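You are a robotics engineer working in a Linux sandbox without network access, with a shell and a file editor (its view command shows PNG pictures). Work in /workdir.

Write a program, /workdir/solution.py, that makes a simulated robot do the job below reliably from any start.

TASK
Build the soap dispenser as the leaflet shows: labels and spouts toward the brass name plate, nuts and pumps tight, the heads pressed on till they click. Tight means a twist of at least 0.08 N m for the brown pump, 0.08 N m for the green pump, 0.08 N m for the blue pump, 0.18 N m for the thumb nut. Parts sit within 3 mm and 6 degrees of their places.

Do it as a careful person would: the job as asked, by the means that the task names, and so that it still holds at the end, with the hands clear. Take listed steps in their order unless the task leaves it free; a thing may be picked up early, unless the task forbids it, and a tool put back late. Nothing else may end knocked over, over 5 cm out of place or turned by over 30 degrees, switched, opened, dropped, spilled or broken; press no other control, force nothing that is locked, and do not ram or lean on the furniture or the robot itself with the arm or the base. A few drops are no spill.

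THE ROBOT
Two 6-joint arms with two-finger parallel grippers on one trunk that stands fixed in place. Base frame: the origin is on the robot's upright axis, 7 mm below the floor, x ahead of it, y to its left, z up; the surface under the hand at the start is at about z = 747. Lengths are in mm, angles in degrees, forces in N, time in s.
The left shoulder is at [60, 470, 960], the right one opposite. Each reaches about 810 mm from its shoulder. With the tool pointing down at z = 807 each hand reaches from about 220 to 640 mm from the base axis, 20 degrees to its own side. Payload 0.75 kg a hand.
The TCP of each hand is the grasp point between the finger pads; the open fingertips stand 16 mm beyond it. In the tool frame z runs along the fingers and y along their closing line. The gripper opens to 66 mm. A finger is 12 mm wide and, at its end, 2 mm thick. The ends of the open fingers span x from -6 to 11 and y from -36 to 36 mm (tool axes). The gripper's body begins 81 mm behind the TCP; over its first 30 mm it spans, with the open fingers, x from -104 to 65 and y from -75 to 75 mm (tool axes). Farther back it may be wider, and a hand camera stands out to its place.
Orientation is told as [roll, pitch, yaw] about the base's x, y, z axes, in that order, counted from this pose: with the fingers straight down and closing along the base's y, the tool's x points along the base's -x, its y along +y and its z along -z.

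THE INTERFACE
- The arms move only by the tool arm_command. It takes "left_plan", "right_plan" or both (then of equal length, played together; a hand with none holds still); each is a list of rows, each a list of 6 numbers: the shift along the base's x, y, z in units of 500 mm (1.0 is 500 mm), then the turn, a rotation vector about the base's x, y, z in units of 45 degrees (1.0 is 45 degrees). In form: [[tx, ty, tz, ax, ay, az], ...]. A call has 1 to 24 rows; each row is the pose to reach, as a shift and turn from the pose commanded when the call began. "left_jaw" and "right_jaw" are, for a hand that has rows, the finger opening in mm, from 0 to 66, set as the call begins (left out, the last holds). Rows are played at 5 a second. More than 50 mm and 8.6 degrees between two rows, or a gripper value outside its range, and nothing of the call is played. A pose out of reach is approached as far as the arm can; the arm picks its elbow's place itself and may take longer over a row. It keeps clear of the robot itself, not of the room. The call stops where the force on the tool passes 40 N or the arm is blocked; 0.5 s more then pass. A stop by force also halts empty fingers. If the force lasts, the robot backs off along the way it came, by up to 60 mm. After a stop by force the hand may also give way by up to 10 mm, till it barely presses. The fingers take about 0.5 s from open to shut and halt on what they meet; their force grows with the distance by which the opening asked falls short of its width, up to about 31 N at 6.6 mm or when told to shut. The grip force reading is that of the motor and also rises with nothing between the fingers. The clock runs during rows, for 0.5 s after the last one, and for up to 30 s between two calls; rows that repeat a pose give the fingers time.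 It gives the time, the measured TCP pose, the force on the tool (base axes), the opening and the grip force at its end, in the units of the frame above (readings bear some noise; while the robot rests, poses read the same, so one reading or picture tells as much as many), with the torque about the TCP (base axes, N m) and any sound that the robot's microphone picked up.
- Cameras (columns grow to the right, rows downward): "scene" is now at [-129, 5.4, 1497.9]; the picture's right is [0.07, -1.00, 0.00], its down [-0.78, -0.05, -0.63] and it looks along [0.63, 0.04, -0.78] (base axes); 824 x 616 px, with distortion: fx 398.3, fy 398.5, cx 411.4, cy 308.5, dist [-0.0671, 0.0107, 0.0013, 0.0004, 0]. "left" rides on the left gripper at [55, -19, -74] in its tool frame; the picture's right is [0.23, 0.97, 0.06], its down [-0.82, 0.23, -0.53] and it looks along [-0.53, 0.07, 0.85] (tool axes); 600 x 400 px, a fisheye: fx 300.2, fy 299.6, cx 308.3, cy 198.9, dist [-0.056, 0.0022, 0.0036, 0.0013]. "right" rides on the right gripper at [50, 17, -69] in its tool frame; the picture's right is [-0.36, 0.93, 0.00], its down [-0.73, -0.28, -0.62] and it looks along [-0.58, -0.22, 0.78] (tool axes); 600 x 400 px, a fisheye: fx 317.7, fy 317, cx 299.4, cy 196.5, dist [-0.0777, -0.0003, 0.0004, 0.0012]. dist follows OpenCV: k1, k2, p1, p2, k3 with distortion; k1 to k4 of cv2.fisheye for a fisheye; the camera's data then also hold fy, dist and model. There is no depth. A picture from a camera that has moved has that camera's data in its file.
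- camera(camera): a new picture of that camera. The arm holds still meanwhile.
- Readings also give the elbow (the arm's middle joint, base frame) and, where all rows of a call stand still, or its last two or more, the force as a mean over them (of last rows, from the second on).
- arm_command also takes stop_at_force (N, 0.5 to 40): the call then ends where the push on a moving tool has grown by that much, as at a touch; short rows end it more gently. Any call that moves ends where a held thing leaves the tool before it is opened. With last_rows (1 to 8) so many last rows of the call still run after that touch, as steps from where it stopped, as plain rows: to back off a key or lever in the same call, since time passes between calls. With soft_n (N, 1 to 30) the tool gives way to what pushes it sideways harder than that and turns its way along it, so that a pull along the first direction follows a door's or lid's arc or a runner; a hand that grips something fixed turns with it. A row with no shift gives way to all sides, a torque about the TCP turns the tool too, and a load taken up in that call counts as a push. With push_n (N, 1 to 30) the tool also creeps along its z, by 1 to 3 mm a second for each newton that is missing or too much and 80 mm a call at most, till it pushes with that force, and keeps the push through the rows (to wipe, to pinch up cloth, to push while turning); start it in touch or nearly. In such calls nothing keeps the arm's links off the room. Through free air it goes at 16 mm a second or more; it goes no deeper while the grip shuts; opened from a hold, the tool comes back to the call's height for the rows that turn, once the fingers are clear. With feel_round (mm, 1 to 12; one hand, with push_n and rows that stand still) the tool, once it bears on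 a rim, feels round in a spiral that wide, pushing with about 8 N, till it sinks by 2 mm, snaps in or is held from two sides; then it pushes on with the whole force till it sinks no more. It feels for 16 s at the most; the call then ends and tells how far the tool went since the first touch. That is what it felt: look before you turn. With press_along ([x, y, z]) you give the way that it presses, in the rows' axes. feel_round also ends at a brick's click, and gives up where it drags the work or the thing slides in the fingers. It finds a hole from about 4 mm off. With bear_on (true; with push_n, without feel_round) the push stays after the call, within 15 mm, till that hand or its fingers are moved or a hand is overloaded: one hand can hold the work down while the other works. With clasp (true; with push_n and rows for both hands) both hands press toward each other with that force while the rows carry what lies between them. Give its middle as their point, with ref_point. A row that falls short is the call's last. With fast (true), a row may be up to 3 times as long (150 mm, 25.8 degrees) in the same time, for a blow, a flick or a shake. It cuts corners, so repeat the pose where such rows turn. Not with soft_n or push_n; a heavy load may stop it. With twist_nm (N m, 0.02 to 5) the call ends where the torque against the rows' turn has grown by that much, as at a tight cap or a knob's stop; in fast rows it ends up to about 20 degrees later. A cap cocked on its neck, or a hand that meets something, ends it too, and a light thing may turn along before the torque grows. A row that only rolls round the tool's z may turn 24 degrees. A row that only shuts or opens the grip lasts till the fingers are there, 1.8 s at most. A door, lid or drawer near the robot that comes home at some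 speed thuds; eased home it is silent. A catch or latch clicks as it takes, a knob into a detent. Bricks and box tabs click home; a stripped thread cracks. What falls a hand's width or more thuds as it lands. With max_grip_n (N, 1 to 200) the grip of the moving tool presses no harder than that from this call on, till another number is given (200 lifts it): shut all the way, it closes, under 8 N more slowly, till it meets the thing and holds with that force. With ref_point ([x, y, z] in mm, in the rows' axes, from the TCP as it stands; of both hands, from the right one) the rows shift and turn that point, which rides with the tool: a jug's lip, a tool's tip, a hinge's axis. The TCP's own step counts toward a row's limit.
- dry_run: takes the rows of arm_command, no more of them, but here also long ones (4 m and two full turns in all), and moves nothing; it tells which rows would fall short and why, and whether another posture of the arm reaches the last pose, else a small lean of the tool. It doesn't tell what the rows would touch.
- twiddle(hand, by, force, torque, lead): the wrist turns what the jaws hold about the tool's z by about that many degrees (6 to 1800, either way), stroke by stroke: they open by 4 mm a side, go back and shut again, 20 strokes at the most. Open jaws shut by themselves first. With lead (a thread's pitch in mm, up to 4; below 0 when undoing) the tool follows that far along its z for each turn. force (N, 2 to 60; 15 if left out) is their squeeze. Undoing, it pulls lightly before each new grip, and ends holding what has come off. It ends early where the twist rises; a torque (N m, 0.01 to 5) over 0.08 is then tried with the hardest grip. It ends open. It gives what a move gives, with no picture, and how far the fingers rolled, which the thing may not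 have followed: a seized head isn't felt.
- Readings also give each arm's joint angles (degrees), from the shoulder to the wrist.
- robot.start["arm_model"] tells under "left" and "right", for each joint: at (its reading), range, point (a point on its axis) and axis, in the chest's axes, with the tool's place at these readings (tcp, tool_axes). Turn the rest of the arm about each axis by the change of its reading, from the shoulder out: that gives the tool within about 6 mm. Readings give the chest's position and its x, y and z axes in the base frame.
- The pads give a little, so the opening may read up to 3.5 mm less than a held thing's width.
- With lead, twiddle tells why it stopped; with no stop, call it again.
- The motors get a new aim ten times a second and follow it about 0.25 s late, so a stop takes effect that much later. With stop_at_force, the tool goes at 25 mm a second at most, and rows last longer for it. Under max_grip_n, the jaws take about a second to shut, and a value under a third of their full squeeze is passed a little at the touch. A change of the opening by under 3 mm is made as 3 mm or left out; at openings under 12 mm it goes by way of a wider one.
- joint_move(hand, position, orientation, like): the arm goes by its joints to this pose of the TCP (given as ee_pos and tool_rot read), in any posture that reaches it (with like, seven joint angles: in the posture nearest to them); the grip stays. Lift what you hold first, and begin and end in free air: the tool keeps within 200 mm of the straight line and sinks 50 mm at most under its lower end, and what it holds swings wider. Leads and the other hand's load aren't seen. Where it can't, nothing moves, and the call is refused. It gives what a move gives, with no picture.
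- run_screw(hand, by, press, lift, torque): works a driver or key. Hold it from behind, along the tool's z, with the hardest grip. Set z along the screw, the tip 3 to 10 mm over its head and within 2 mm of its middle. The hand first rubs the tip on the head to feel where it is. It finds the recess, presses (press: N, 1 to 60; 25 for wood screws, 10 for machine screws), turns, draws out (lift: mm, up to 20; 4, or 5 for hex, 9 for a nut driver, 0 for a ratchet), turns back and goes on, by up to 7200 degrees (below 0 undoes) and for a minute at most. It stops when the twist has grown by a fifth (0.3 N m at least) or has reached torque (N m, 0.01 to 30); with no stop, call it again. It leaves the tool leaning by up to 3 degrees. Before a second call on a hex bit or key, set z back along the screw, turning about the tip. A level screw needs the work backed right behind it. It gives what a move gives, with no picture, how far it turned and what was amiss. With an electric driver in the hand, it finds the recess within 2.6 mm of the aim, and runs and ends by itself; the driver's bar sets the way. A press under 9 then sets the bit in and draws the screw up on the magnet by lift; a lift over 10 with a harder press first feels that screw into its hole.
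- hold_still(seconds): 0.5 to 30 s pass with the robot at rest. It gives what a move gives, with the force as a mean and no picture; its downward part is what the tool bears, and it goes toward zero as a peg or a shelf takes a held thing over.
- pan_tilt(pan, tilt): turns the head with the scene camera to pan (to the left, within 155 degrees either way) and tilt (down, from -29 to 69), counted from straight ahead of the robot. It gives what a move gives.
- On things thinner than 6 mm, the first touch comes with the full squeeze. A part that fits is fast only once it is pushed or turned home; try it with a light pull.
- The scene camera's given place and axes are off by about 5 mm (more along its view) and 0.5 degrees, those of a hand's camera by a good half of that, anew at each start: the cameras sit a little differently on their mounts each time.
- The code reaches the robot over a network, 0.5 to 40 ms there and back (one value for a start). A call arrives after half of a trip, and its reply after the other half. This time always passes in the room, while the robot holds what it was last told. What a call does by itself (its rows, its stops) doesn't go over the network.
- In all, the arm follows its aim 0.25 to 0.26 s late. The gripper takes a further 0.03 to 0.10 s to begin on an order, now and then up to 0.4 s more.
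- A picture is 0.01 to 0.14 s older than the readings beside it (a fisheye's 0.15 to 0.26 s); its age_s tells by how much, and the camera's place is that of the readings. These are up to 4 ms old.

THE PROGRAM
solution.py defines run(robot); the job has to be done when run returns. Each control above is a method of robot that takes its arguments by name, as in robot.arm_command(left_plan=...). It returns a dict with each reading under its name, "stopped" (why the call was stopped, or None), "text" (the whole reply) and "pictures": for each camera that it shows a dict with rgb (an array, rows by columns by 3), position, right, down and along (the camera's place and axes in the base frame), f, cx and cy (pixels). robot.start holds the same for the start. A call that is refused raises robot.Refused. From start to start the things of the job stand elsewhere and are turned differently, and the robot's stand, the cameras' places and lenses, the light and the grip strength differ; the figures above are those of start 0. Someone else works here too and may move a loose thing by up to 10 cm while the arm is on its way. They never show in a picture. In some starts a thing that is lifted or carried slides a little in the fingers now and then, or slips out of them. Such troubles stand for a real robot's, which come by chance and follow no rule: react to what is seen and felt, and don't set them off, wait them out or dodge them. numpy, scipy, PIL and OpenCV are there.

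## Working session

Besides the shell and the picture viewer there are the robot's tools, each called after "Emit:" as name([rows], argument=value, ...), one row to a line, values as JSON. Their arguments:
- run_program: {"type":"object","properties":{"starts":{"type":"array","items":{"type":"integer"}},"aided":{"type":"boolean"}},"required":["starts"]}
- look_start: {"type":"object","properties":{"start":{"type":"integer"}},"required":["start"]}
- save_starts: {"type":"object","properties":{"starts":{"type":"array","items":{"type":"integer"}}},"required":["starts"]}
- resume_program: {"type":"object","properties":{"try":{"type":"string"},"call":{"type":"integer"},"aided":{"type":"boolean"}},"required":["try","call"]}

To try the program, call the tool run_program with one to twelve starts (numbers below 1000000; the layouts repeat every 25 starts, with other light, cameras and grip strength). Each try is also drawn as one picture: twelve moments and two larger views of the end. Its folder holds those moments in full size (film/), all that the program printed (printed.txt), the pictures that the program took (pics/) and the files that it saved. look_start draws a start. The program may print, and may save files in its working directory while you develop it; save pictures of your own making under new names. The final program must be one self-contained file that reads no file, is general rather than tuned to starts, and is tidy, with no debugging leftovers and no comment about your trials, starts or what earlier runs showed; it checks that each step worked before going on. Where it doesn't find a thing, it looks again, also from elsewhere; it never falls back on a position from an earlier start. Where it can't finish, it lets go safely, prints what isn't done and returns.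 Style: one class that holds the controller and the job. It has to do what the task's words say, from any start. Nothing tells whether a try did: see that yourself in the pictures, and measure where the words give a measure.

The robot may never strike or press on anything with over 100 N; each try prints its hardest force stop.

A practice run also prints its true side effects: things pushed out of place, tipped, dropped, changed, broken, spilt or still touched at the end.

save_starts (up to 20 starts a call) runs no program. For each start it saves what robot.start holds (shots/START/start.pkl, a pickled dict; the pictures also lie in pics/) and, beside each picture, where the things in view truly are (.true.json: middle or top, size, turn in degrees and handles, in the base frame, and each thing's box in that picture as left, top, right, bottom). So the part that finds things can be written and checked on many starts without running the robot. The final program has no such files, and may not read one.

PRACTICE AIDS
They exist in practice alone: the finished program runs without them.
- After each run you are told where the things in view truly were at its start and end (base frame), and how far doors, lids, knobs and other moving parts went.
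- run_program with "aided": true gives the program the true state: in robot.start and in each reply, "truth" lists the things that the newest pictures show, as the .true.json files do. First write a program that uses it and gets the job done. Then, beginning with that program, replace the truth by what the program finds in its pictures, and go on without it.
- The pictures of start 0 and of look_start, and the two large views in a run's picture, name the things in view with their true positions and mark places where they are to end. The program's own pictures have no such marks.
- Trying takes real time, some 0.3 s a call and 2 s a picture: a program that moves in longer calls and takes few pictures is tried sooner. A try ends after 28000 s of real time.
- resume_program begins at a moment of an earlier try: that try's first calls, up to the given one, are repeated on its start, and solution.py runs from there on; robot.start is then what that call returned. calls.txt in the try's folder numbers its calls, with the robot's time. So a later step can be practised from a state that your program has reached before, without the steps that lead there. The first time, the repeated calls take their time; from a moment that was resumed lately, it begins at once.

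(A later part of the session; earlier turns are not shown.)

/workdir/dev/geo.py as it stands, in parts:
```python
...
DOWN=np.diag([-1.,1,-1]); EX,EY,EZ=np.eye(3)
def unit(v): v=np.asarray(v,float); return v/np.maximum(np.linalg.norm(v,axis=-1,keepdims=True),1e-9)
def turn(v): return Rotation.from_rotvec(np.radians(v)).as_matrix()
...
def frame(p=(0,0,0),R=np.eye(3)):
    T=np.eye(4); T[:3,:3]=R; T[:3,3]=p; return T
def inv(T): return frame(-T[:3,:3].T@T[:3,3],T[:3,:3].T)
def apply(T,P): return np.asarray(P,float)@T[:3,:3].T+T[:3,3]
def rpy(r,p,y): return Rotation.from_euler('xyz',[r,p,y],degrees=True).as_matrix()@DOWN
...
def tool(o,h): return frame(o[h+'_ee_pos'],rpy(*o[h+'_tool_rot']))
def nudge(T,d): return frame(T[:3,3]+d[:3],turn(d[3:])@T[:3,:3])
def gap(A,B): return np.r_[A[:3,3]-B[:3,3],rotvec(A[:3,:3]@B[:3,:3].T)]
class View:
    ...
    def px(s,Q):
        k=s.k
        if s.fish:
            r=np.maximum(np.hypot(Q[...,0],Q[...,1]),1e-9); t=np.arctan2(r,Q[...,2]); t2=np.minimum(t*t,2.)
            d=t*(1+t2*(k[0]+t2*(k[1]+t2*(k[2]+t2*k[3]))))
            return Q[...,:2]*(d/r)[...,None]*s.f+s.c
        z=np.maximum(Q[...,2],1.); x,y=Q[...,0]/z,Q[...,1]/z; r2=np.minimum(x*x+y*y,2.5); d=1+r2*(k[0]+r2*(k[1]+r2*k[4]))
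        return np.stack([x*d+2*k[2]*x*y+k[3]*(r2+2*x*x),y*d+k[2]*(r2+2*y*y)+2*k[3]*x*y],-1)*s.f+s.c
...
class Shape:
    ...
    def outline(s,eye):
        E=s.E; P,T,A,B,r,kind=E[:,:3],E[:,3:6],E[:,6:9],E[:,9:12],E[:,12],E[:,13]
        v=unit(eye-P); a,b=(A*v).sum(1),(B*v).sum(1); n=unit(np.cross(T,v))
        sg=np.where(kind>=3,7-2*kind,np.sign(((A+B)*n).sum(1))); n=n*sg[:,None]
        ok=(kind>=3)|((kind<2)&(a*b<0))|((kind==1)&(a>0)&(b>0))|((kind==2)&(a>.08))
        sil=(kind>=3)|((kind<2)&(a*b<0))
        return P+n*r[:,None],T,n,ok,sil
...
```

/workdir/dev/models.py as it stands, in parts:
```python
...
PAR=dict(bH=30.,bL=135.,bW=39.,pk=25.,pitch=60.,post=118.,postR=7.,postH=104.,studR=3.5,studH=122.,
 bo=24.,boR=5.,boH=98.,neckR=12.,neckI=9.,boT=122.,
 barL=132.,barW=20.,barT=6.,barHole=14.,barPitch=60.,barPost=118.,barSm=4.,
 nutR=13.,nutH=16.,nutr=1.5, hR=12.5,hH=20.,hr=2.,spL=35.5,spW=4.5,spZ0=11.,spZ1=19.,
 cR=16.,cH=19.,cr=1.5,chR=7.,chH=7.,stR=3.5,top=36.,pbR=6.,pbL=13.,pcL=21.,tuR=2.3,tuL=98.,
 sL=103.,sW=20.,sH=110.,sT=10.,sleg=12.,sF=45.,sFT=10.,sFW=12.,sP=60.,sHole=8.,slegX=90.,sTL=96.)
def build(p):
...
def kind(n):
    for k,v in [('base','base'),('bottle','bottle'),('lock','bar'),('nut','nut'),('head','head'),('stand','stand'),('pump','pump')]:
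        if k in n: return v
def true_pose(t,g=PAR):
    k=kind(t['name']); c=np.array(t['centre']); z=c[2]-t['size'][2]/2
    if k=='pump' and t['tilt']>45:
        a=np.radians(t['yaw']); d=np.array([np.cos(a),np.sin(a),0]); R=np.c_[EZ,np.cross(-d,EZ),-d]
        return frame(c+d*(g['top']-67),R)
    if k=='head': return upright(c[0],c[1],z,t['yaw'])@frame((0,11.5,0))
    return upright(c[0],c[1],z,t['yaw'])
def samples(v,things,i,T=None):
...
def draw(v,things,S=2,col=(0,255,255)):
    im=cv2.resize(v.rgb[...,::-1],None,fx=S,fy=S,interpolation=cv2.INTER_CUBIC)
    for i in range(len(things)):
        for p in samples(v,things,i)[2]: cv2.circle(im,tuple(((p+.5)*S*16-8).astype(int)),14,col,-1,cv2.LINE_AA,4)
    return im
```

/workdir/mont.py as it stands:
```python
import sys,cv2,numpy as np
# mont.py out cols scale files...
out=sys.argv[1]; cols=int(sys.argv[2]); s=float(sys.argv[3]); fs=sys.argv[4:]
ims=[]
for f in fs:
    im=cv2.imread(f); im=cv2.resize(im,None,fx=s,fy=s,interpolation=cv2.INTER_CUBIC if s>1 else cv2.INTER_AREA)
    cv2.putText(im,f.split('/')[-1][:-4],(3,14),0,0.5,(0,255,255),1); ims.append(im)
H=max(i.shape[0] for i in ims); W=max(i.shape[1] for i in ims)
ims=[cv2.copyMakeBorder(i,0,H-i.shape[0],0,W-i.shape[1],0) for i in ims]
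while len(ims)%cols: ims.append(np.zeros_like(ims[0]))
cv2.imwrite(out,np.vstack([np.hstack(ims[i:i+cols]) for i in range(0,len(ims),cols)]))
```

View /workdir/v/a.png

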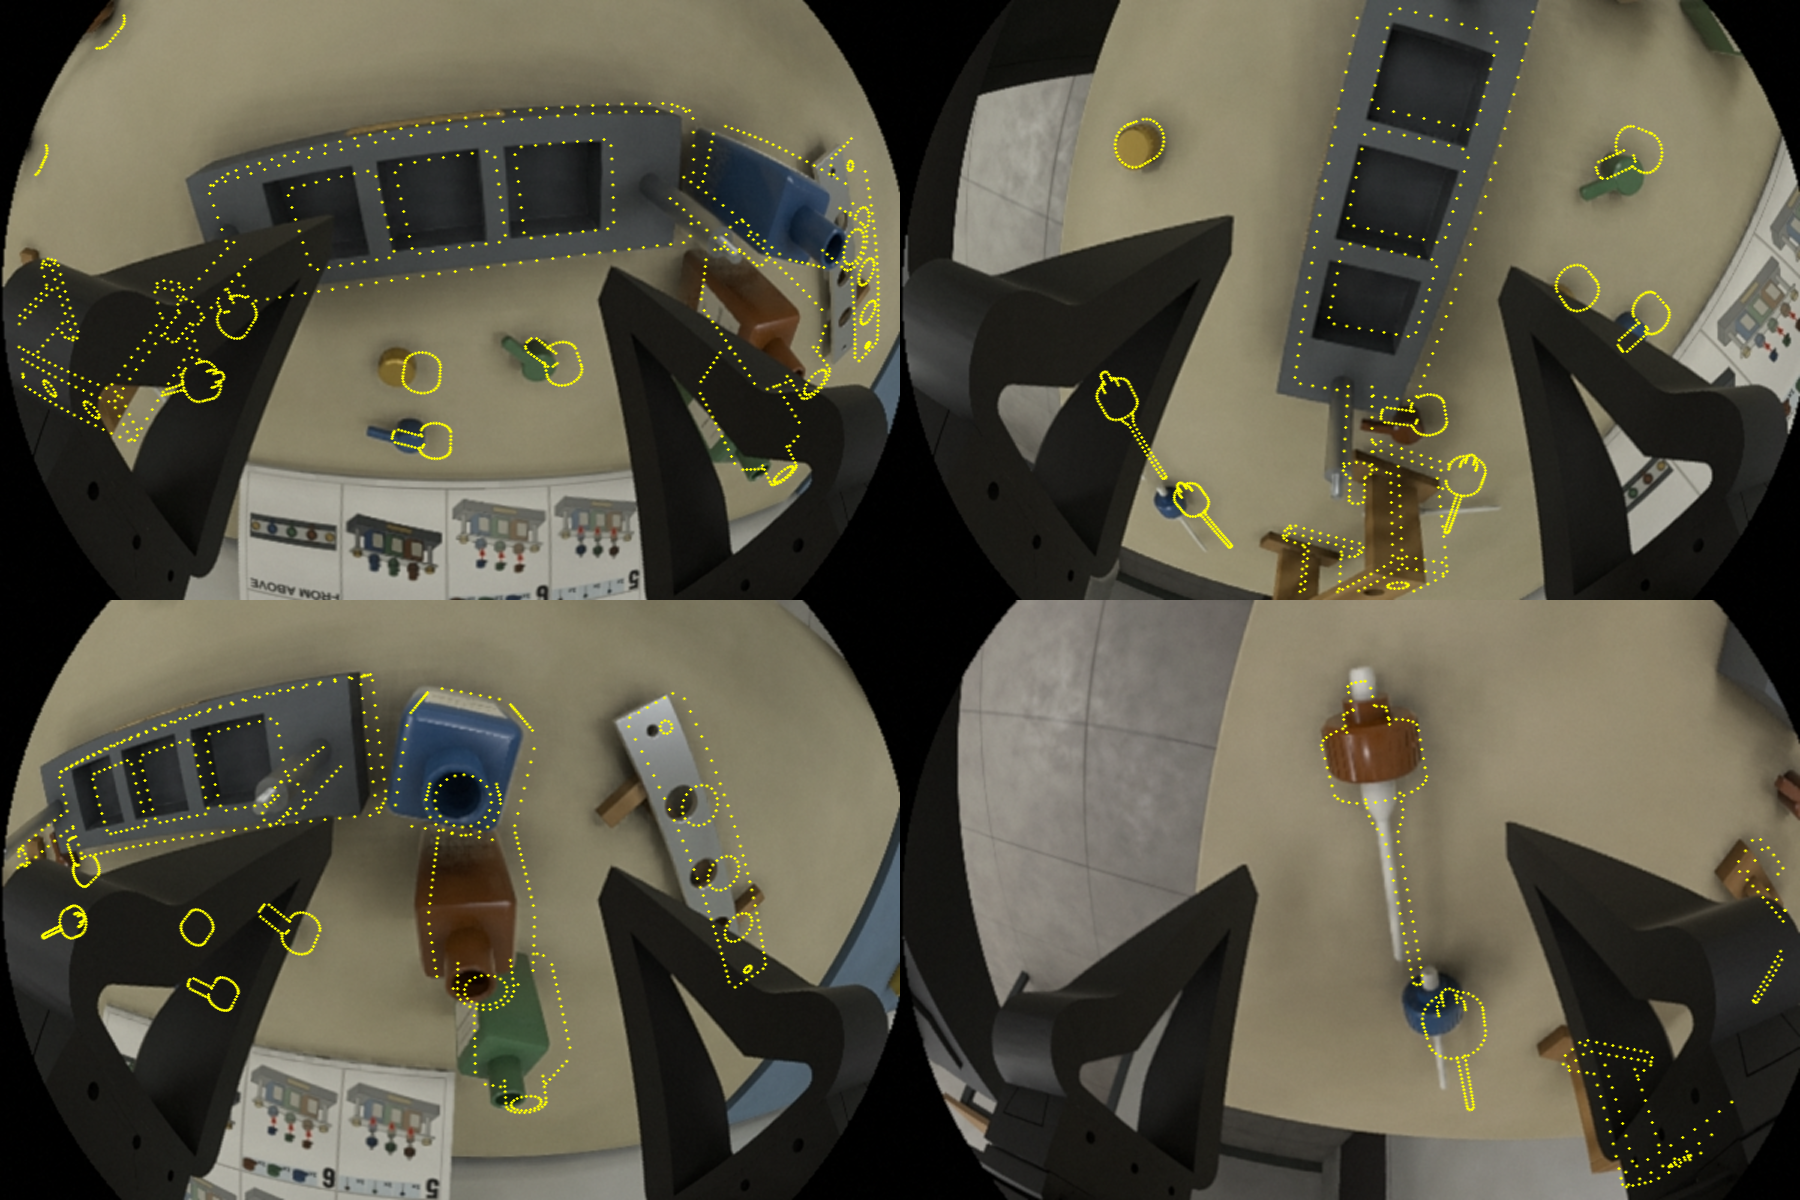

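View /workdir/v/b.png

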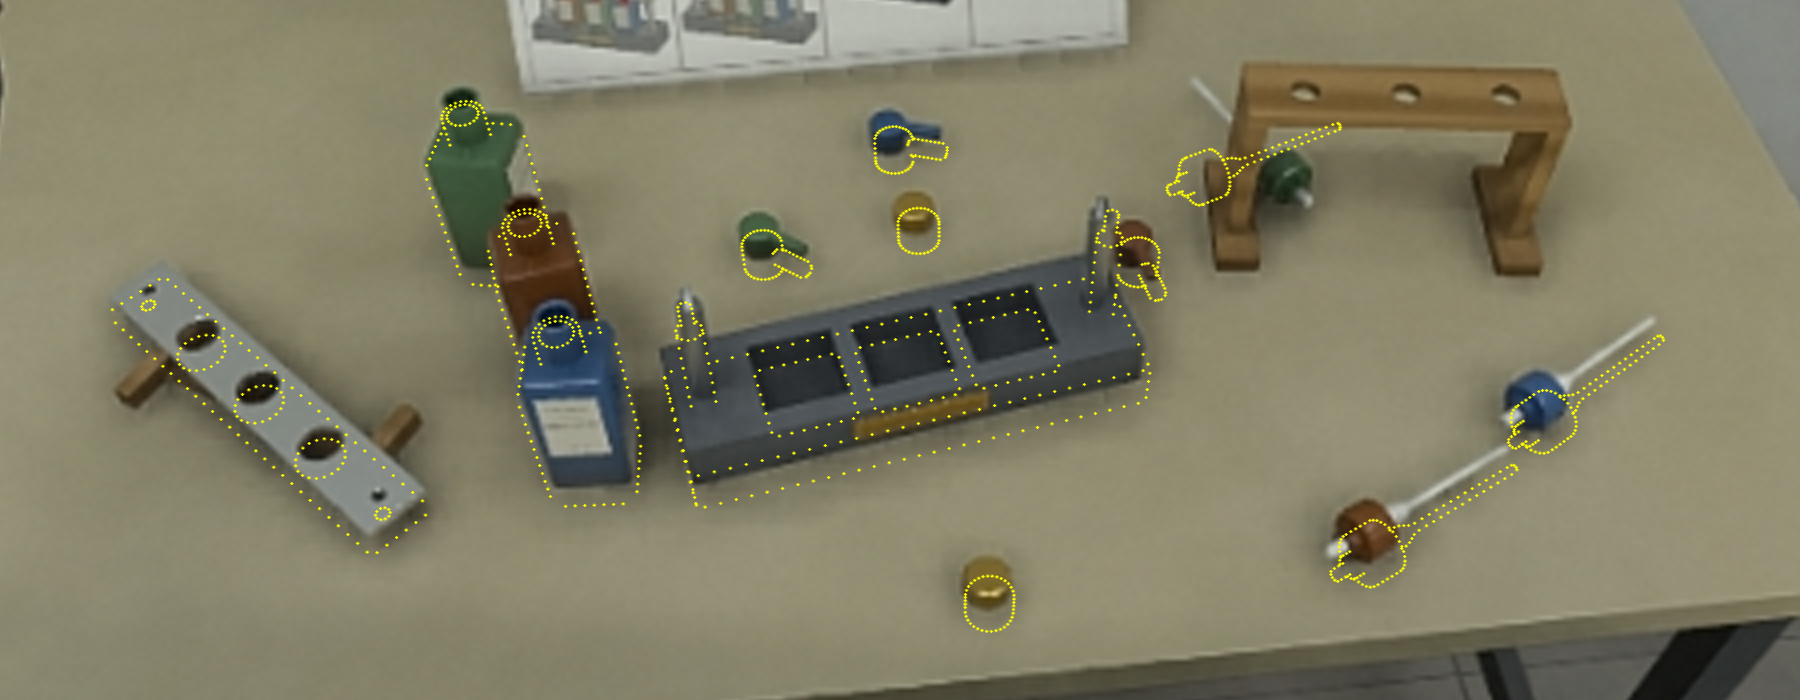

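```bash
cd /workdir/dev; cat > rob.py <<'E'
from geo import *
import time,pickle
SH={'left':np.array([60,470,960.]),'right':np.array([60,-470,960.])}
class X:
    def __init__(s,robot):
        s.r=robot; s.last=robot.start; s.log=[('start',{},robot.start,robot.start)]
    def call(s,name,**k):
        o=getattr(s.r,name)(**k)
        if 'left_ee_pos' in o: s.last=o
        s.log.append((name,k,o,s.last))
        return o
    def pose(s,h): return tool(s.last,h)
    def rows(s,h,ds,jaw=None,**k):
        k[h+'_plan']=[[float(a) for a in np.r_[np.array(d[:3])/500,np.array(d[3:])/45]] for d in ds]
        if jaw is not None: k[h+'_jaw']=float(jaw)
        return s.call('arm_command',**k)
    def go(s,h,T,jaw=None,it=1,v=30,**k):
        for _ in range(it):
            d=gap(T,s.pose(h))
            n=int(min(24,max(1,np.ceil(np.linalg.norm(d[:3])/v),np.ceil(np.linalg.norm(d[3:])/7))))
            o=s.rows(h,[d*(i+1)/n for i in range(n)],jaw,**k)
        return o
    def pic(s,c): return s.call('camera',camera=c)['pictures'][c]
    def save(s): pickle.dump(s.log,open('log.pkl','wb'))
def look(h,target,dist,tilt,spin,side=0):
    """tool pose whose camera looks roughly at target; tilt outward, spin about tool z"""
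    d=np.array(target[:2])-SH[h][:2]; az=np.degrees(np.arctan2(d[1],d[0]))
    R=turn(EZ*az)@turn(EX*side)@turn(-EY*tilt)@DOWN@turn(-EZ*spin)
    ax=R@unit([-.3,0,.95]); eye=np.array(target)-ax*dist
    return frame(eye-R@[52,0,-72],R)
E
cd ..; cat > solution.py <<'E'
import sys; sys.path.insert(0,'/workdir/dev')
from rob import *
def run(robot):
    x=X(robot); rng=np.random.default_rng(1)
    for h,sg in (('left',1),('right',-1)): x.go(h,frame([250,sg*520,1050],rpy(0,0,0)),it=1)
    x.call('pan_tilt',pan=0,tilt=55); x.pic('scene')
    truth=x.log[-1][2]['truth']; z0=min(t['foot_top_z'][0] for t in truth)
    for h,sg in (('left',1),('right',-1)):
        for j in (66,50,35,20,8,0,66):
            x.rows(h,[np.zeros(6)]*3,jaw=j); x.pic(h)
        x.go(h,frame([300,sg*300,1000],rpy(0,0,0)))
        n=0
        while n<26:
            t=truth[rng.integers(len(truth))]
            if 'leaf' in t['name']: continue
            T=look(h,t['centre'],rng.uniform(180,330),rng.uniform(-15,40),rng.uniform(-70,70),rng.uniform(-15,15))
            w=T[:3,3]-T[:3,2]*200
            if T[2,3]<z0+160 or np.linalg.norm(w-SH[h])>580 or T[0,3]>520 or T[0,3]<150 or sg*T[1,3]<-100: continue
            try: x.go(h,T)
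            except robot.Refused as e: print(e); continue
            x.rows(h,[np.zeros(6)]); x.pic(h); n+=1
        x.go(h,frame([250,sg*520,1050],rpy(0,0,0)))
    x.save()
E
```

```text
(no output)
```

Emit:
run_program(starts=[4,17], aided=true)

```text
start 4: the program ran to its end; ended at 216 s after 192 calls; force stops 0; side effects: none; picture: runs/005_start4/film.png
truly, at the start (base frame, mm): dispenser base middle [355.0, 68.0, 809.0], turned 6.0 degrees; brown bottle middle [396.0, 344.0, 809.0], turned 18.0 degrees; green bottle middle [338.0, 438.0, 809.0], turned -62.0 degrees; blue bottle middle [497.0, 348.0, 809.0], turned 143.0 degrees; lock bar middle [317.0, 257.0, 765.0], turned 113.0 degrees; brown pump middle [601.0, -203.0, 764.0], turned -94.0 degrees; brown pump head middle [372.0, -318.0, 758.0], turned 83.0 degrees; green pump middle [350.0, -43.0, 764.0], turned 161.0 degrees; green pump head middle [480.0, -380.0, 758.0], turned -99.0 degrees; blue pump middle [466.0, -285.0, 764.0], turned -7.0 degrees; blue pump head middle [552.0, -56.0, 758.0], turned -166.0 degrees; thumb nut middle [346.0, -174.0, 756.0], turned 49.0 degrees; thumb nut middle [228.0, 199.0, 756.0], turned 70.0 degrees; bar rest middle [321.0, 256.0, 755.0], turned -83.0 degrees; pump stand middle [550.0, -161.0, 803.0], turned -32.0 degrees; leaflet middle [728.0, 102.0, 881.0], turned -78.0 degrees
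truly, at the end (base frame, mm): dispenser base middle [355.0, 68.0, 809.0], turned 6.0 degrees; brown bottle middle [396.0, 344.0, 809.0], turned 18.0 degrees; green bottle middle [338.0, 438.0, 809.0], turned -62.0 degrees; blue bottle middle [497.0, 348.0, 809.0], turned 143.0 degrees; lock bar middle [317.0, 257.0, 765.0], turned 113.0 degrees; brown pump middle [601.0, -203.0, 764.0], turned -94.0 degrees; brown pump head middle [372.0, -318.0, 758.0], turned 83.0 degrees; green pump middle [350.0, -43.0, 764.0], turned 161.0 degrees; green pump head middle [480.0, -380.0, 758.0], turned -99.0 degrees; blue pump middle [466.0, -285.0, 764.0], turned -7.0 degrees; blue pump head middle [552.0, -56.0, 758.0], turned -166.0 degrees; thumb nut middle [346.0, -174.0, 756.0], turned 49.0 degrees; thumb nut middle [228.0, 199.0, 756.0], turned 70.0 degrees; bar rest middle [321.0, 256.0, 755.0], turned -83.0 degrees

start 17: the program ran to its end; ended at 220 s after 192 calls; force stops 0; side effects: none; picture: runs/005_start17/film.png
truly, at the start (base frame, mm): dispenser base middle [380.0, -64.0, 800.0], turned -95.0 degrees; brown bottle middle [300.0, 396.0, 800.0], turned 17.0 degrees; green bottle middle [379.0, 119.0, 800.0], turned 50.0 degrees; blue bottle middle [395.0, 282.0, 800.0], turned -97.0 degrees; lock bar middle [263.0, 206.0, 756.0], turned -93.0 degrees; brown pump middle [286.0, -55.0, 755.0], turned -143.0 degrees; brown pump head middle [265.0, 18.0, 749.0], turned -175.0 degrees; green pump middle [310.0, -314.0, 755.0], turned -73.0 degrees; green pump head middle [472.0, -492.0, 749.0], turned 56.0 degrees; blue pump middle [497.0, -169.0, 755.0], turned 78.0 degrees; blue pump head middle [272.0, -189.0, 749.0],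 turned -154.0 degrees; thumb nut middle [205.0, -163.0, 747.0], turned 162.0 degrees; thumb nut middle [301.0, -395.0, 747.0], turned 6.0 degrees; pump stand middle [503.0, -335.0, 794.0], turned -77.0 degrees; bar rest middle [265.0, 205.0, 746.0], turned -81.0 degrees; leaflet middle [690.0, -18.0, 872.0], turned -89.0 degrees
truly, at the end (base frame, mm): dispenser base middle [380.0, -64.0, 800.0], turned -95.0 degrees; brown bottle middle [300.0, 396.0, 800.0], turned 17.0 degrees; green bottle middle [379.0, 119.0, 800.0], turned 50.0 degrees; blue bottle middle [395.0, 282.0, 800.0], turned -97.0 degrees; lock bar middle [263.0, 206.0, 756.0], turned -93.0 degrees; brown pump middle [286.0, -55.0, 755.0], turned -143.0 degrees; brown pump head middle [265.0, 18.0, 749.0], turned -175.0 degrees; green pump middle [310.0, -314.0, 755.0], turned -73.0 degrees; green pump head middle [472.0, -492.0, 749.0], turned 56.0 degrees; blue pump middle [497.0, -169.0, 755.0], turned 78.0 degrees; blue pump head middle [272.0, -189.0, 749.0], turned -154.0 degrees; thumb nut middle [205.0, -163.0, 747.0], turned 162.0 degrees; thumb nut middle [301.0, -395.0, 747.0], turned 6.0 degrees; pump stand middle [503.0, -335.0, 794.0], turned -77.0 degrees; bar rest middle [265.0, 205.0, 746.0], turned -81.0 degrees
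```

```bash
cd /workdir; ls runs dev; P=runs/005_start4/pics; ls $P | head -30 | tr '\n' ' '; python3 mont.py v/a.png 4 0.75 $(ls $P/*_left.png | sed -n 2,9p)
```

```text
dev:
__pycache__
geo.py
models.py
rob.py
t1.py

runs:
002_start1
004_start1
005_start17
005_start4
000_left.json 000_left.png 000_right.json 000_right.png 000_scene.json 000_scene.png 005_scene.json 005_scene.png 007_left.json 007_left.png 009_left.json 009_left.png 011_left.json 011_left.png 014_left.json 014_left.png 016_left.json 016_left.png 018_left.json 018_left.png 020_left.json 020_left.png 025_left.json 025_left.png 029_left.json 029_left.png 033_left.json 033_left.png 036_left.json 036_left.png 
```

View /workdir/v/a.png

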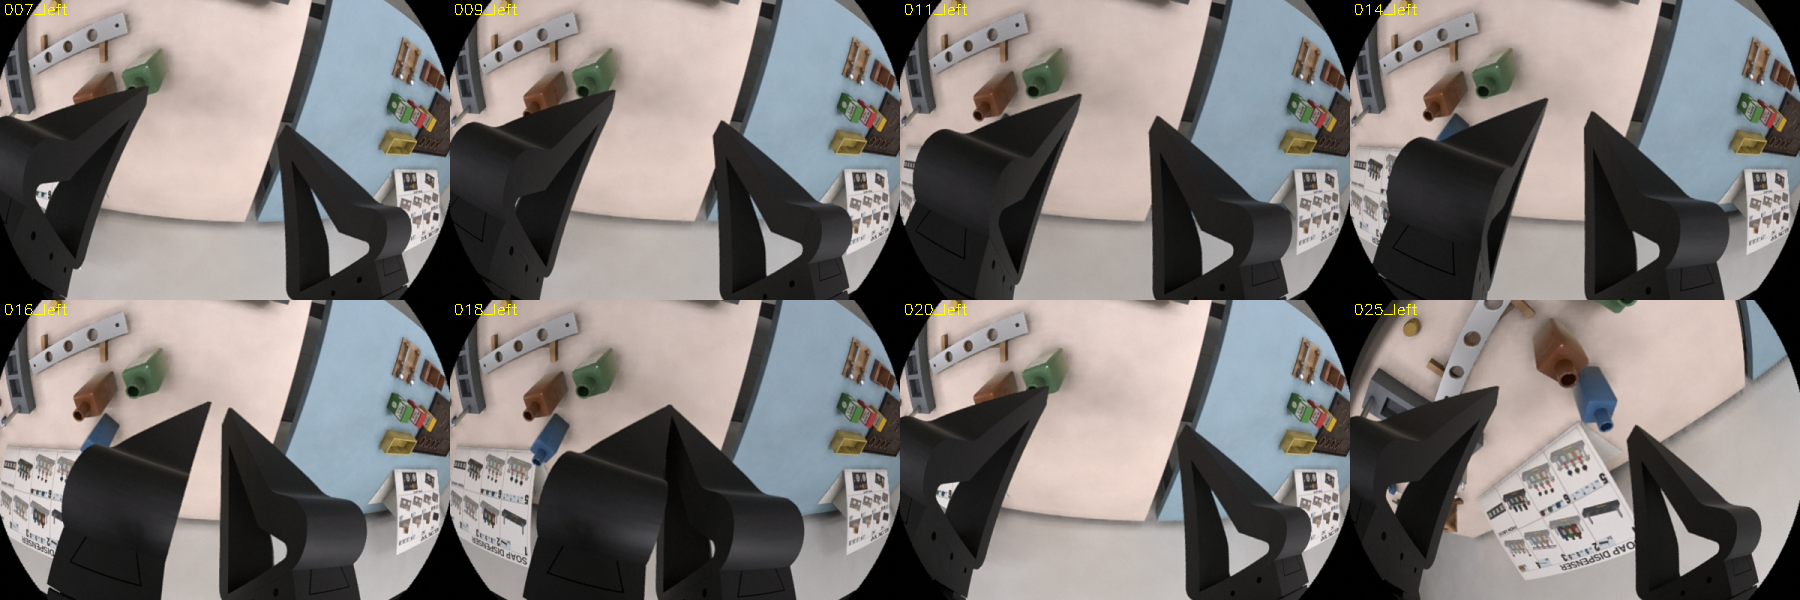

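```bash
cd /workdir/dev; cat > fit.py <<'E'
from models import *
import pickle
def tensor(v,sig):
    if not hasattr(v,'J'):
        gx=cv2.Sobel(v.img,-1,1,0)/8; gy=cv2.Sobel(v.img,-1,0,1)/8
        a,b,c=(gx*gx).sum(2),(gy*gy).sum(2),(gx*gy).sum(2)
        v.J=np.dstack([a-b,2*c])/(a+b+40)[...,None]
        if getattr(v,'mask',None) is not None: v.J[v.mask]=0
    return cv2.GaussianBlur(v.J,(0,0),sig)
def at(im,uv): 
    sh=uv.shape[:-1]; u=uv.reshape(-1,sh[-1],2).astype(np.float32)
    return cv2.remap(im,u,None,cv2.INTER_LINEAR).reshape(*sh,-1)
def coarse(v,things,span=5,step=1.):
    S=[samples(v,things,i) for i in range(len(things))]; W=np.vstack([s[1] for s in S]); N=np.vstack([s[3] for s in S])
    Q=apply(inv(v.T),W); O=np.c_[N[:,0]**2-N[:,1]**2,2*N[:,0]*N[:,1]]; J=tensor(v,3.)
    g=np.arange(-span,span+.01,step); G=np.stack(np.meshgrid(g,g,g[::2] if step<1.1 else g),-1).reshape(-1,3)
    sc=np.array([(at(J,v.px(Q@turn(w))[None])[0]*O).sum() for w in G])
    b=G[sc.argmax()]; v.T=v.T@frame(R=turn(b)); return sc.max()/len(W)
def match(v,uv,N,sig):
    K=int(np.ceil(2.5*sig))+2; d=np.arange(-K,K+.01,.5)
    C=at(v.img,uv[:,None]+N[:,None]*d[None,:,None]); g=np.linalg.norm(C[:,2:]-C[:,:-2],axis=2); d=d[1:-1]
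    m=g[:,1:-1]; pk=(m>g[:,:-2])&(m>=g[:,2:]); off=.25*(g[:,:-2]-g[:,2:])/np.minimum(g[:,:-2]-2*m+g[:,2:],-1e-6); D=d[1:-1]+np.clip(off,-.5,.5)
    w=pk*(m**2/(m**2+8**2))**2*np.sqrt(m/20)*np.exp(-.5*(D/sig)**2); s=w.sum(1)
    return (w*D).sum(1)/(s+1e-9),s/(s+.15)
def jac(v,W,uv,N):
    Q=apply(inv(v.T),W); return np.stack([((v.px(Q+.1*v.T[i,:3])-uv)*N).sum(1)*10 for i in range(3)],1)
def j6(G,W,o): return np.c_[G,np.radians(np.cross(W-o,G))]
def fit_cam(v,things,sigs=(4,3,2,2,1.2,1.2),prior=(8,8,8,4,4,4)):
    for sig in sigs:
        H=np.diag(1/np.array(prior,float)**2); b=H@gap(v.T0,v.T); q=[]
        for i in range(len(things)):
            idx,W,uv,N=samples(v,things,i)
            if len(idx)<4: continue
            d,w=match(v,uv,N,sig); J=-j6(jac(v,W,uv,N),W,v.T[:3,3]); H+=(J.T*w)@J; b+=(J.T*w)@d; q.append(w)
        v.T=nudge(v.T,np.linalg.solve(H,b))
    return np.concatenate(q).mean()
def load(run):
    L=pickle.load(open(f'/workdir/runs/{run}/log.pkl','rb')); V=[]; truth={}
    for n,k,o,last in L:
        for t in o.get('truth',[]): truth.setdefault((t['name'],tuple(np.round(np.array(t['centre'])/30))),t)
        if n=='camera':
            v=View(o['pictures'][k['camera']]); v.name=k['camera']; v.read=last; V.append(v)
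    for h in ('left','right'):
        S=[v for v in V if v.name==h and v.read[h+'_opening']>65]
        if S:
            m=np.percentile([v.img.mean(2) for v in S],85,axis=0); m=cv2.dilate((m<0.5*np.median(m[50:120,200:400])).astype(np.uint8),np.ones((9,9)))>0
            for v in S: v.mask=m
    return V,list(truth.values())
E
cat > t2.py <<'E'
from fit import *
import sys
M=build(PAR); out={}
for run in ('005_start4','005_start17'):
    V,truth=load(run); truth=[t for t in truth if kind(t['name'])]
    th=[(M[kind(t['name'])],true_pose(t)) for t in truth if kind(t['name']) not in ('pump','stand')]
    V=[v for v in V if v.name=='scene' or hasattr(v,'mask')]
    for v in V:
        if v.name=='scene': v.mask=None
        c=coarse(v,th,*( (6,1.) if v.fish else (1,.25))); q=fit_cam(v,th)
        print(v.name,'%.2f %.2f'%(c,q),gap(v.T,v.T0)); v.q=q
    out[run]=[(v.T,v.q) for v in V]
    ims=[draw(v,th,1) for v in V[3:60:5]]
    cv2.imwrite(f'../v/{run}.png',np.vstack([np.hstack(ims[i:i+3]) for i in range(0,12,3)]))
pickle.dump(out,open('cams.pkl','wb'))
E
time python3 t2.py | awk 'NR%3==1'
```

```text
scene 0.29 0.84 [-5.43 -8.49 -8.4   0.34 -0.13 -0.15]
left 0.32 0.78 [ 2.27 -6.27  5.29  3.8  -1.56 -2.26]
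left 0.35 0.76 [-0.46 -5.96  0.84  3.55 -1.6  -2.83]
left 0.32 0.80 [ 2.56 -0.38  1.99  2.92 -1.19 -2.81]
left 0.28 0.79 [ 1.42 -4.37 -5.24  1.25 -2.94 -3.21]
left 0.31 0.79 [-2.33 -1.34 -4.28  0.57 -2.79 -2.31]
left 0.30 0.79 [-4.36 -4.79 -5.57  1.61 -3.1  -2.59]
left 0.32 0.79 [-4.25 -5.83 -7.11  1.66 -2.91 -2.63]
left 0.30 0.77 [-3.43 -7.85  0.67  3.74 -2.19 -2.13]
left 0.40 0.77 [-2.09 -4.31  1.53  2.32 -1.62 -2.79]
right 0.28 0.89 [-0.19 -0.01  7.02 -1.55  0.05  0.91]
right 0.27 0.87 [-3.98  8.85 -2.4  -0.19 -1.22  2.05]
right 0.37 0.85 [-1.05  8.78 -0.8  -1.24 -0.82  0.86]
right 0.30 0.83 [-7.42 -3.59 -6.63  0.81 -2.15  0.87]
right 0.30 0.85 [-4.99  3.4  -1.41 -0.94 -1.82  1.53]
right 0.28 0.85 [-1.82 -2.03  0.64 -1.14 -0.73  1.29]
right 0.24 0.73 [-7.41 -8.8  -8.73  0.51 -1.56  0.63]
right 0.30 0.79 [-4.71 -3.   -4.58  0.79 -1.86  1.51]
right 0.33 0.83 [-9.59 -0.66 -5.57  0.94 -2.24  0.88]Traceback (most recent call last):
  File "/workdir/dev/t2.py", line 14, in <module>
    cv2.imwrite(f'../v/{run}.png',np.vstack([np.hstack(ims[i:i+3]) for i in range(0,12,3)]))
                                  ~~~~~~~~~^^^^^^^^^^^^^^^^^^^^^^^^^^^^^^^^^^^^^^^^^^^^^^^^
    return _nx.concatenate(arrs, 0, dtype=dtype, casting=casting)
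           ~~~~~~~~~~~~~~~^^^^^^^^^^^^^^^^^^^^^^^^^^^^^^^^^^^^^^^
ValueError: all the input array dimensions except for the concatenation axis must match exactly, but along dimension 1, the array at index 0 has size 1800 and the array at index 3 has size 1200

real	0m7.530s
user	0m7.248s
sys	0m0.438s
```

```bash
cd /workdir/dev; cat > ba.py <<'E'
from fit import *
import sys,json,os
P=dict(PAR)
if os.path.exists('par.json'): P.update(json.load(open('par.json')))
FIX={'bL','bW','studH','boT','barL','barW','barT','nutH','hH','sH','sF'}
keys=[k for k in P if k not in FIX]
M=build(P); runs={}
def score(V,th,i):
    s=0
    for v in V:
        idx,W,uv,N=samples(v,[th[i]],0)
        if len(idx): s+=(at(v.Jb,uv[None])[0]*np.c_[N[:,0]**2-N[:,1]**2,2*N[:,0]*N[:,1]]).sum()
    return s
for run in sys.argv[1:]:
    V,truth=load(run); truth=[t for t in truth if kind(t['name'])]
    V=[v for v in V if v.name=='scene' or hasattr(v,'mask')]
    th=[(M[kind(t['name'])],true_pose(t,P)) for t in truth if kind(t['name']) not in ('pump','stand')]
    for v in V:
        coarse(v,th,*( (6,1.) if v.fish else (1,.25))); v.q=fit_cam(v,th); v.Jb=tensor(v,2.)
    X=[]
    for t in truth:
        if kind(t['name'])=='pump':
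            c=[true_pose(dict(t,yaw=a),P) for a in range(0,360,4)]
            X.append(c[np.argmax([score(V[::3],[(M['pump'],x)],0) for x in c])])
        else: X.append(true_pose(t,P))
    runs[run]=(V,truth,X,[x.copy() for x in X])
for it,sig in enumerate([3,2,2,1.5,1.2,1,1,1]):
    M=build(P); Md={k:build({**P,k:P[k]+.05}) for k in keys}
    dep={m:[k for k in keys if not np.allclose(Md[k][m].E,M[m].E)] for m in M}
    n=len(keys)+sum(6*len(r[0])+6*len(r[1]) for r in runs.values()); H=np.zeros((n,n)); b=np.zeros(n); H[range(len(keys)),range(len(keys))]=1.; o=len(keys); tot=[]
    for V,truth,X,X0 in runs.values():
        th=[(M[kind(t['name'])],x) for t,x in zip(truth,X)]; ot=o+6*len(V)
        for i,t in enumerate(truth):
            s=np.array([.3,.3,.1,.01,.01,.3]) if kind(t['name'])!='pump' else np.array([3,3,.3,.5,.5,3])
            if kind(t['name'])=='head': s[:2]=2
            s=s/6; sl=slice(ot+6*i,ot+6*i+6); H[sl,sl]+=np.diag(1/s**2); b[sl]+=gap(X0[i],X[i])/s**2
        for j,v in enumerate(V):
            sl=slice(o+6*j,o+6*j+6); s=np.array([8,8,8,4,4,4.]); H[sl,sl]+=np.diag(1/s**2); b[sl]+=gap(v.T0,v.T)/s**2
            for i,t in enumerate(truth):
                idx,W,uv,N=samples(v,th,i); m=kind(t['name'])
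                if len(idx)<4: continue
                d,w=match(v,uv,N,sig); G=jac(v,W,uv,N); eye=apply(inv(X[i]),v.T[:3,3]); tot.append(np.c_[d,w])
                Js=[((apply(X[i],Md[k][m].outline(eye)[0][idx])-W)*G).sum(1)/.05 for k in dep[m]]
                J=np.c_[np.clip(np.array(Js).T,-20,20),-j6(G,W,v.T[:3,3]),j6(G,W,X[i][:3,3])]
                ix=np.r_[[keys.index(k) for k in dep[m]],np.arange(6)+o+6*j,np.arange(6)+ot+6*i].astype(int)
                H[np.ix_(ix,ix)]+=(J.T*w)@J; b[ix]+=(J.T*w)@d
        o=ot+6*len(truth)
    x=np.linalg.solve(H,b)*1.3; o=len(keys)
    for k,dx in zip(keys,x): P[k]+=float(dx)
    for V,truth,X,X0 in runs.values():
        for v in V: v.T=nudge(v.T,x[o:o+6]); o+=6
        for i in range(len(X)): X[i]=nudge(X[i],x[o:o+6]); o+=6
    tot=np.vstack(tot); print(it,tot[:,1].mean(),np.sqrt((tot[:,0]**2*tot[:,1]).sum()/tot[:,1].sum()))
print({k:round(P[k],1) for k in keys}); json.dump(P,open('par.json','w'))
out={}
for run,(V,truth,X,X0) in runs.items():
    out[run]=[(v.name,v.T,v.T0,{k:a for k,a in v.read.items() if k not in('pictures','truth')}) for v in V]
    th=[(M[kind(t['name'])],x) for t,x in zip(truth,X)]
    print([ (t['name'],list(np.round(gap(x,x0)[[0,1,5]],1))) for t,x,x0 in zip(truth,X,X0) if 'pump' in t['name']][:4])
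    for j,v in enumerate(V): cv2.imwrite(f'../v/ba_{run}_{j}.png',draw(v,th,2))
pickle.dump(out,open('cams.pkl','wb'))
E
time python3 ba.py 005_start4 005_start17 | sed 's/np.float64//g'; time python3 ba.py 005_start4 005_start17 | tail -4| sed 's/np.float64//g'; cd ..; python3 mont.py v/a.png 2 0.75 v/ba_005_start4_{8,20,40,45}.png v/ba_005_start17_{15,44}.png
```

```text
0 0.8716218167985351 1.3996032115379526
1 0.8681793111101217 0.7441302579754787
2 0.8721771101067222 0.6604382401256691
3 0.8539152383722217 0.601712041573052
4 0.8424240675287035 0.5412298243568081
5 0.8303388099152882 0.49575543887396833
6 0.8308857662624323 0.48029801656925486
7 0.8310275660957143 0.4762064955158541
{'bH': 35.2, 'pk': 24.9, 'pitch': 62.1, 'post': 116.1, 'postR': 6.9, 'postH': 107.4, 'studR': 1.7, 'bo': 23.0, 'boR': 3.1, 'boH': 92.8, 'neckR': 10.3, 'neckI': 8.3, 'barHole': 12.4, 'barPitch': 62.0, 'barPost': 116.0, 'barSm': 3.6, 'nutR': 13.1, 'nutr': 3.5, 'hR': 12.0, 'hr': 2.1, 'spL': 35.8, 'spW': 3.9, 'spZ0': 12.3, 'spZ1': 18.9, 'cR': 16.0, 'cH': 17.8, 'cr': 1.6, 'chR': 7.5, 'chH': 7.4, 'stR': 3.2, 'top': 35.4, 'pbR': 5.6, 'pbL': 12.9, 'pcL': 20.9, 'tuR': 1.8, 'tuL': 97.4, 'sL': 103.0, 'sW': 24.0, 'sT': 7.7, 'sleg': 11.3, 'sFT': 11.2, 'sFW': 14.0, 'sP': 60.1, 'sHole': 8.2, 'slegX': 89.0, 'sTL': 95.1}
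[('brown pump', [(-1.2), (0.1), (1.9)]), ('brown pump head', [(-0.8), (-0.3), (0.0)]), ('green pump', [(0.2), (0.3), (1.4)]), ('green pump head', [(0.1), (-0.2), (-0.0)])]
[('brown pump', [(0.7), (-0.6), (-3.0)]), ('brown pump head', [(0.1), (-0.1), (-0.0)]), ('green pump', [(-0.3), (0.3), (-1.5)]), ('green pump head', [(-0.2), (-0.7), (-0.0)])]
7 0.8326632744040801 0.47142054827873164
{'bH': 35.2, 'pk': 24.9, 'pitch': 62.1, 'post': 116.1, 'postR': 6.9, 'postH': 107.4, 'studR': 1.5, 'bo': 23.0, 'boR': 3.1, 'boH': 92.9, 'neckR': 10.3, 'neckI': 8.3, 'barHole': 12.4, 'barPitch': 62.0, 'barPost': 116.0, 'barSm': 3.6, 'nutR': 13.1, 'nutr': 3.5, 'hR': 12.0, 'hr': 2.1, 'spL': 35.8, 'spW': 3.9, 'spZ0': 12.3, 'spZ1': 18.9, 'cR': 16.0, 'cH': 17.8, 'cr': 1.7, 'chR': 7.6, 'chH': 7.3, 'stR': 3.2, 'top': 35.3, 'pbR': 5.7, 'pbL': 12.8, 'pcL': 20.8, 'tuR': 1.8, 'tuL': 97.4, 'sL': 103.0, 'sW': 24.0, 'sT': 7.8, 'sleg': 11.3, 'sFT': 11.2, 'sFW': 14.0, 'sP': 60.1, 'sHole': 8.3, 'slegX': 89.0, 'sTL': 95.1}
[('brown pump', [(-1.2), (-0.5), (1.9)]), ('brown pump head', [(-0.8), (-0.3), (0.0)]), ('green pump', [(-0.3), (0.6), (1.4)]), ('green pump head', [(0.1), (-0.2), (-0.0)])]
[('brown pump', [(-1.1), (0.7), (1.0)]), ('brown pump head', [(0.1), (-0.1), (-0.0)]), ('green pump', [(-0.1), (-0.2), (-1.5)]), ('green pump head', [(-0.2), (-0.7), (-0.0)])]
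real	0m50.625s
user	0m49.476s
sys	0m1.123s

real	0m50.882s
user	0m50.046s
sys	0m0.722s
```

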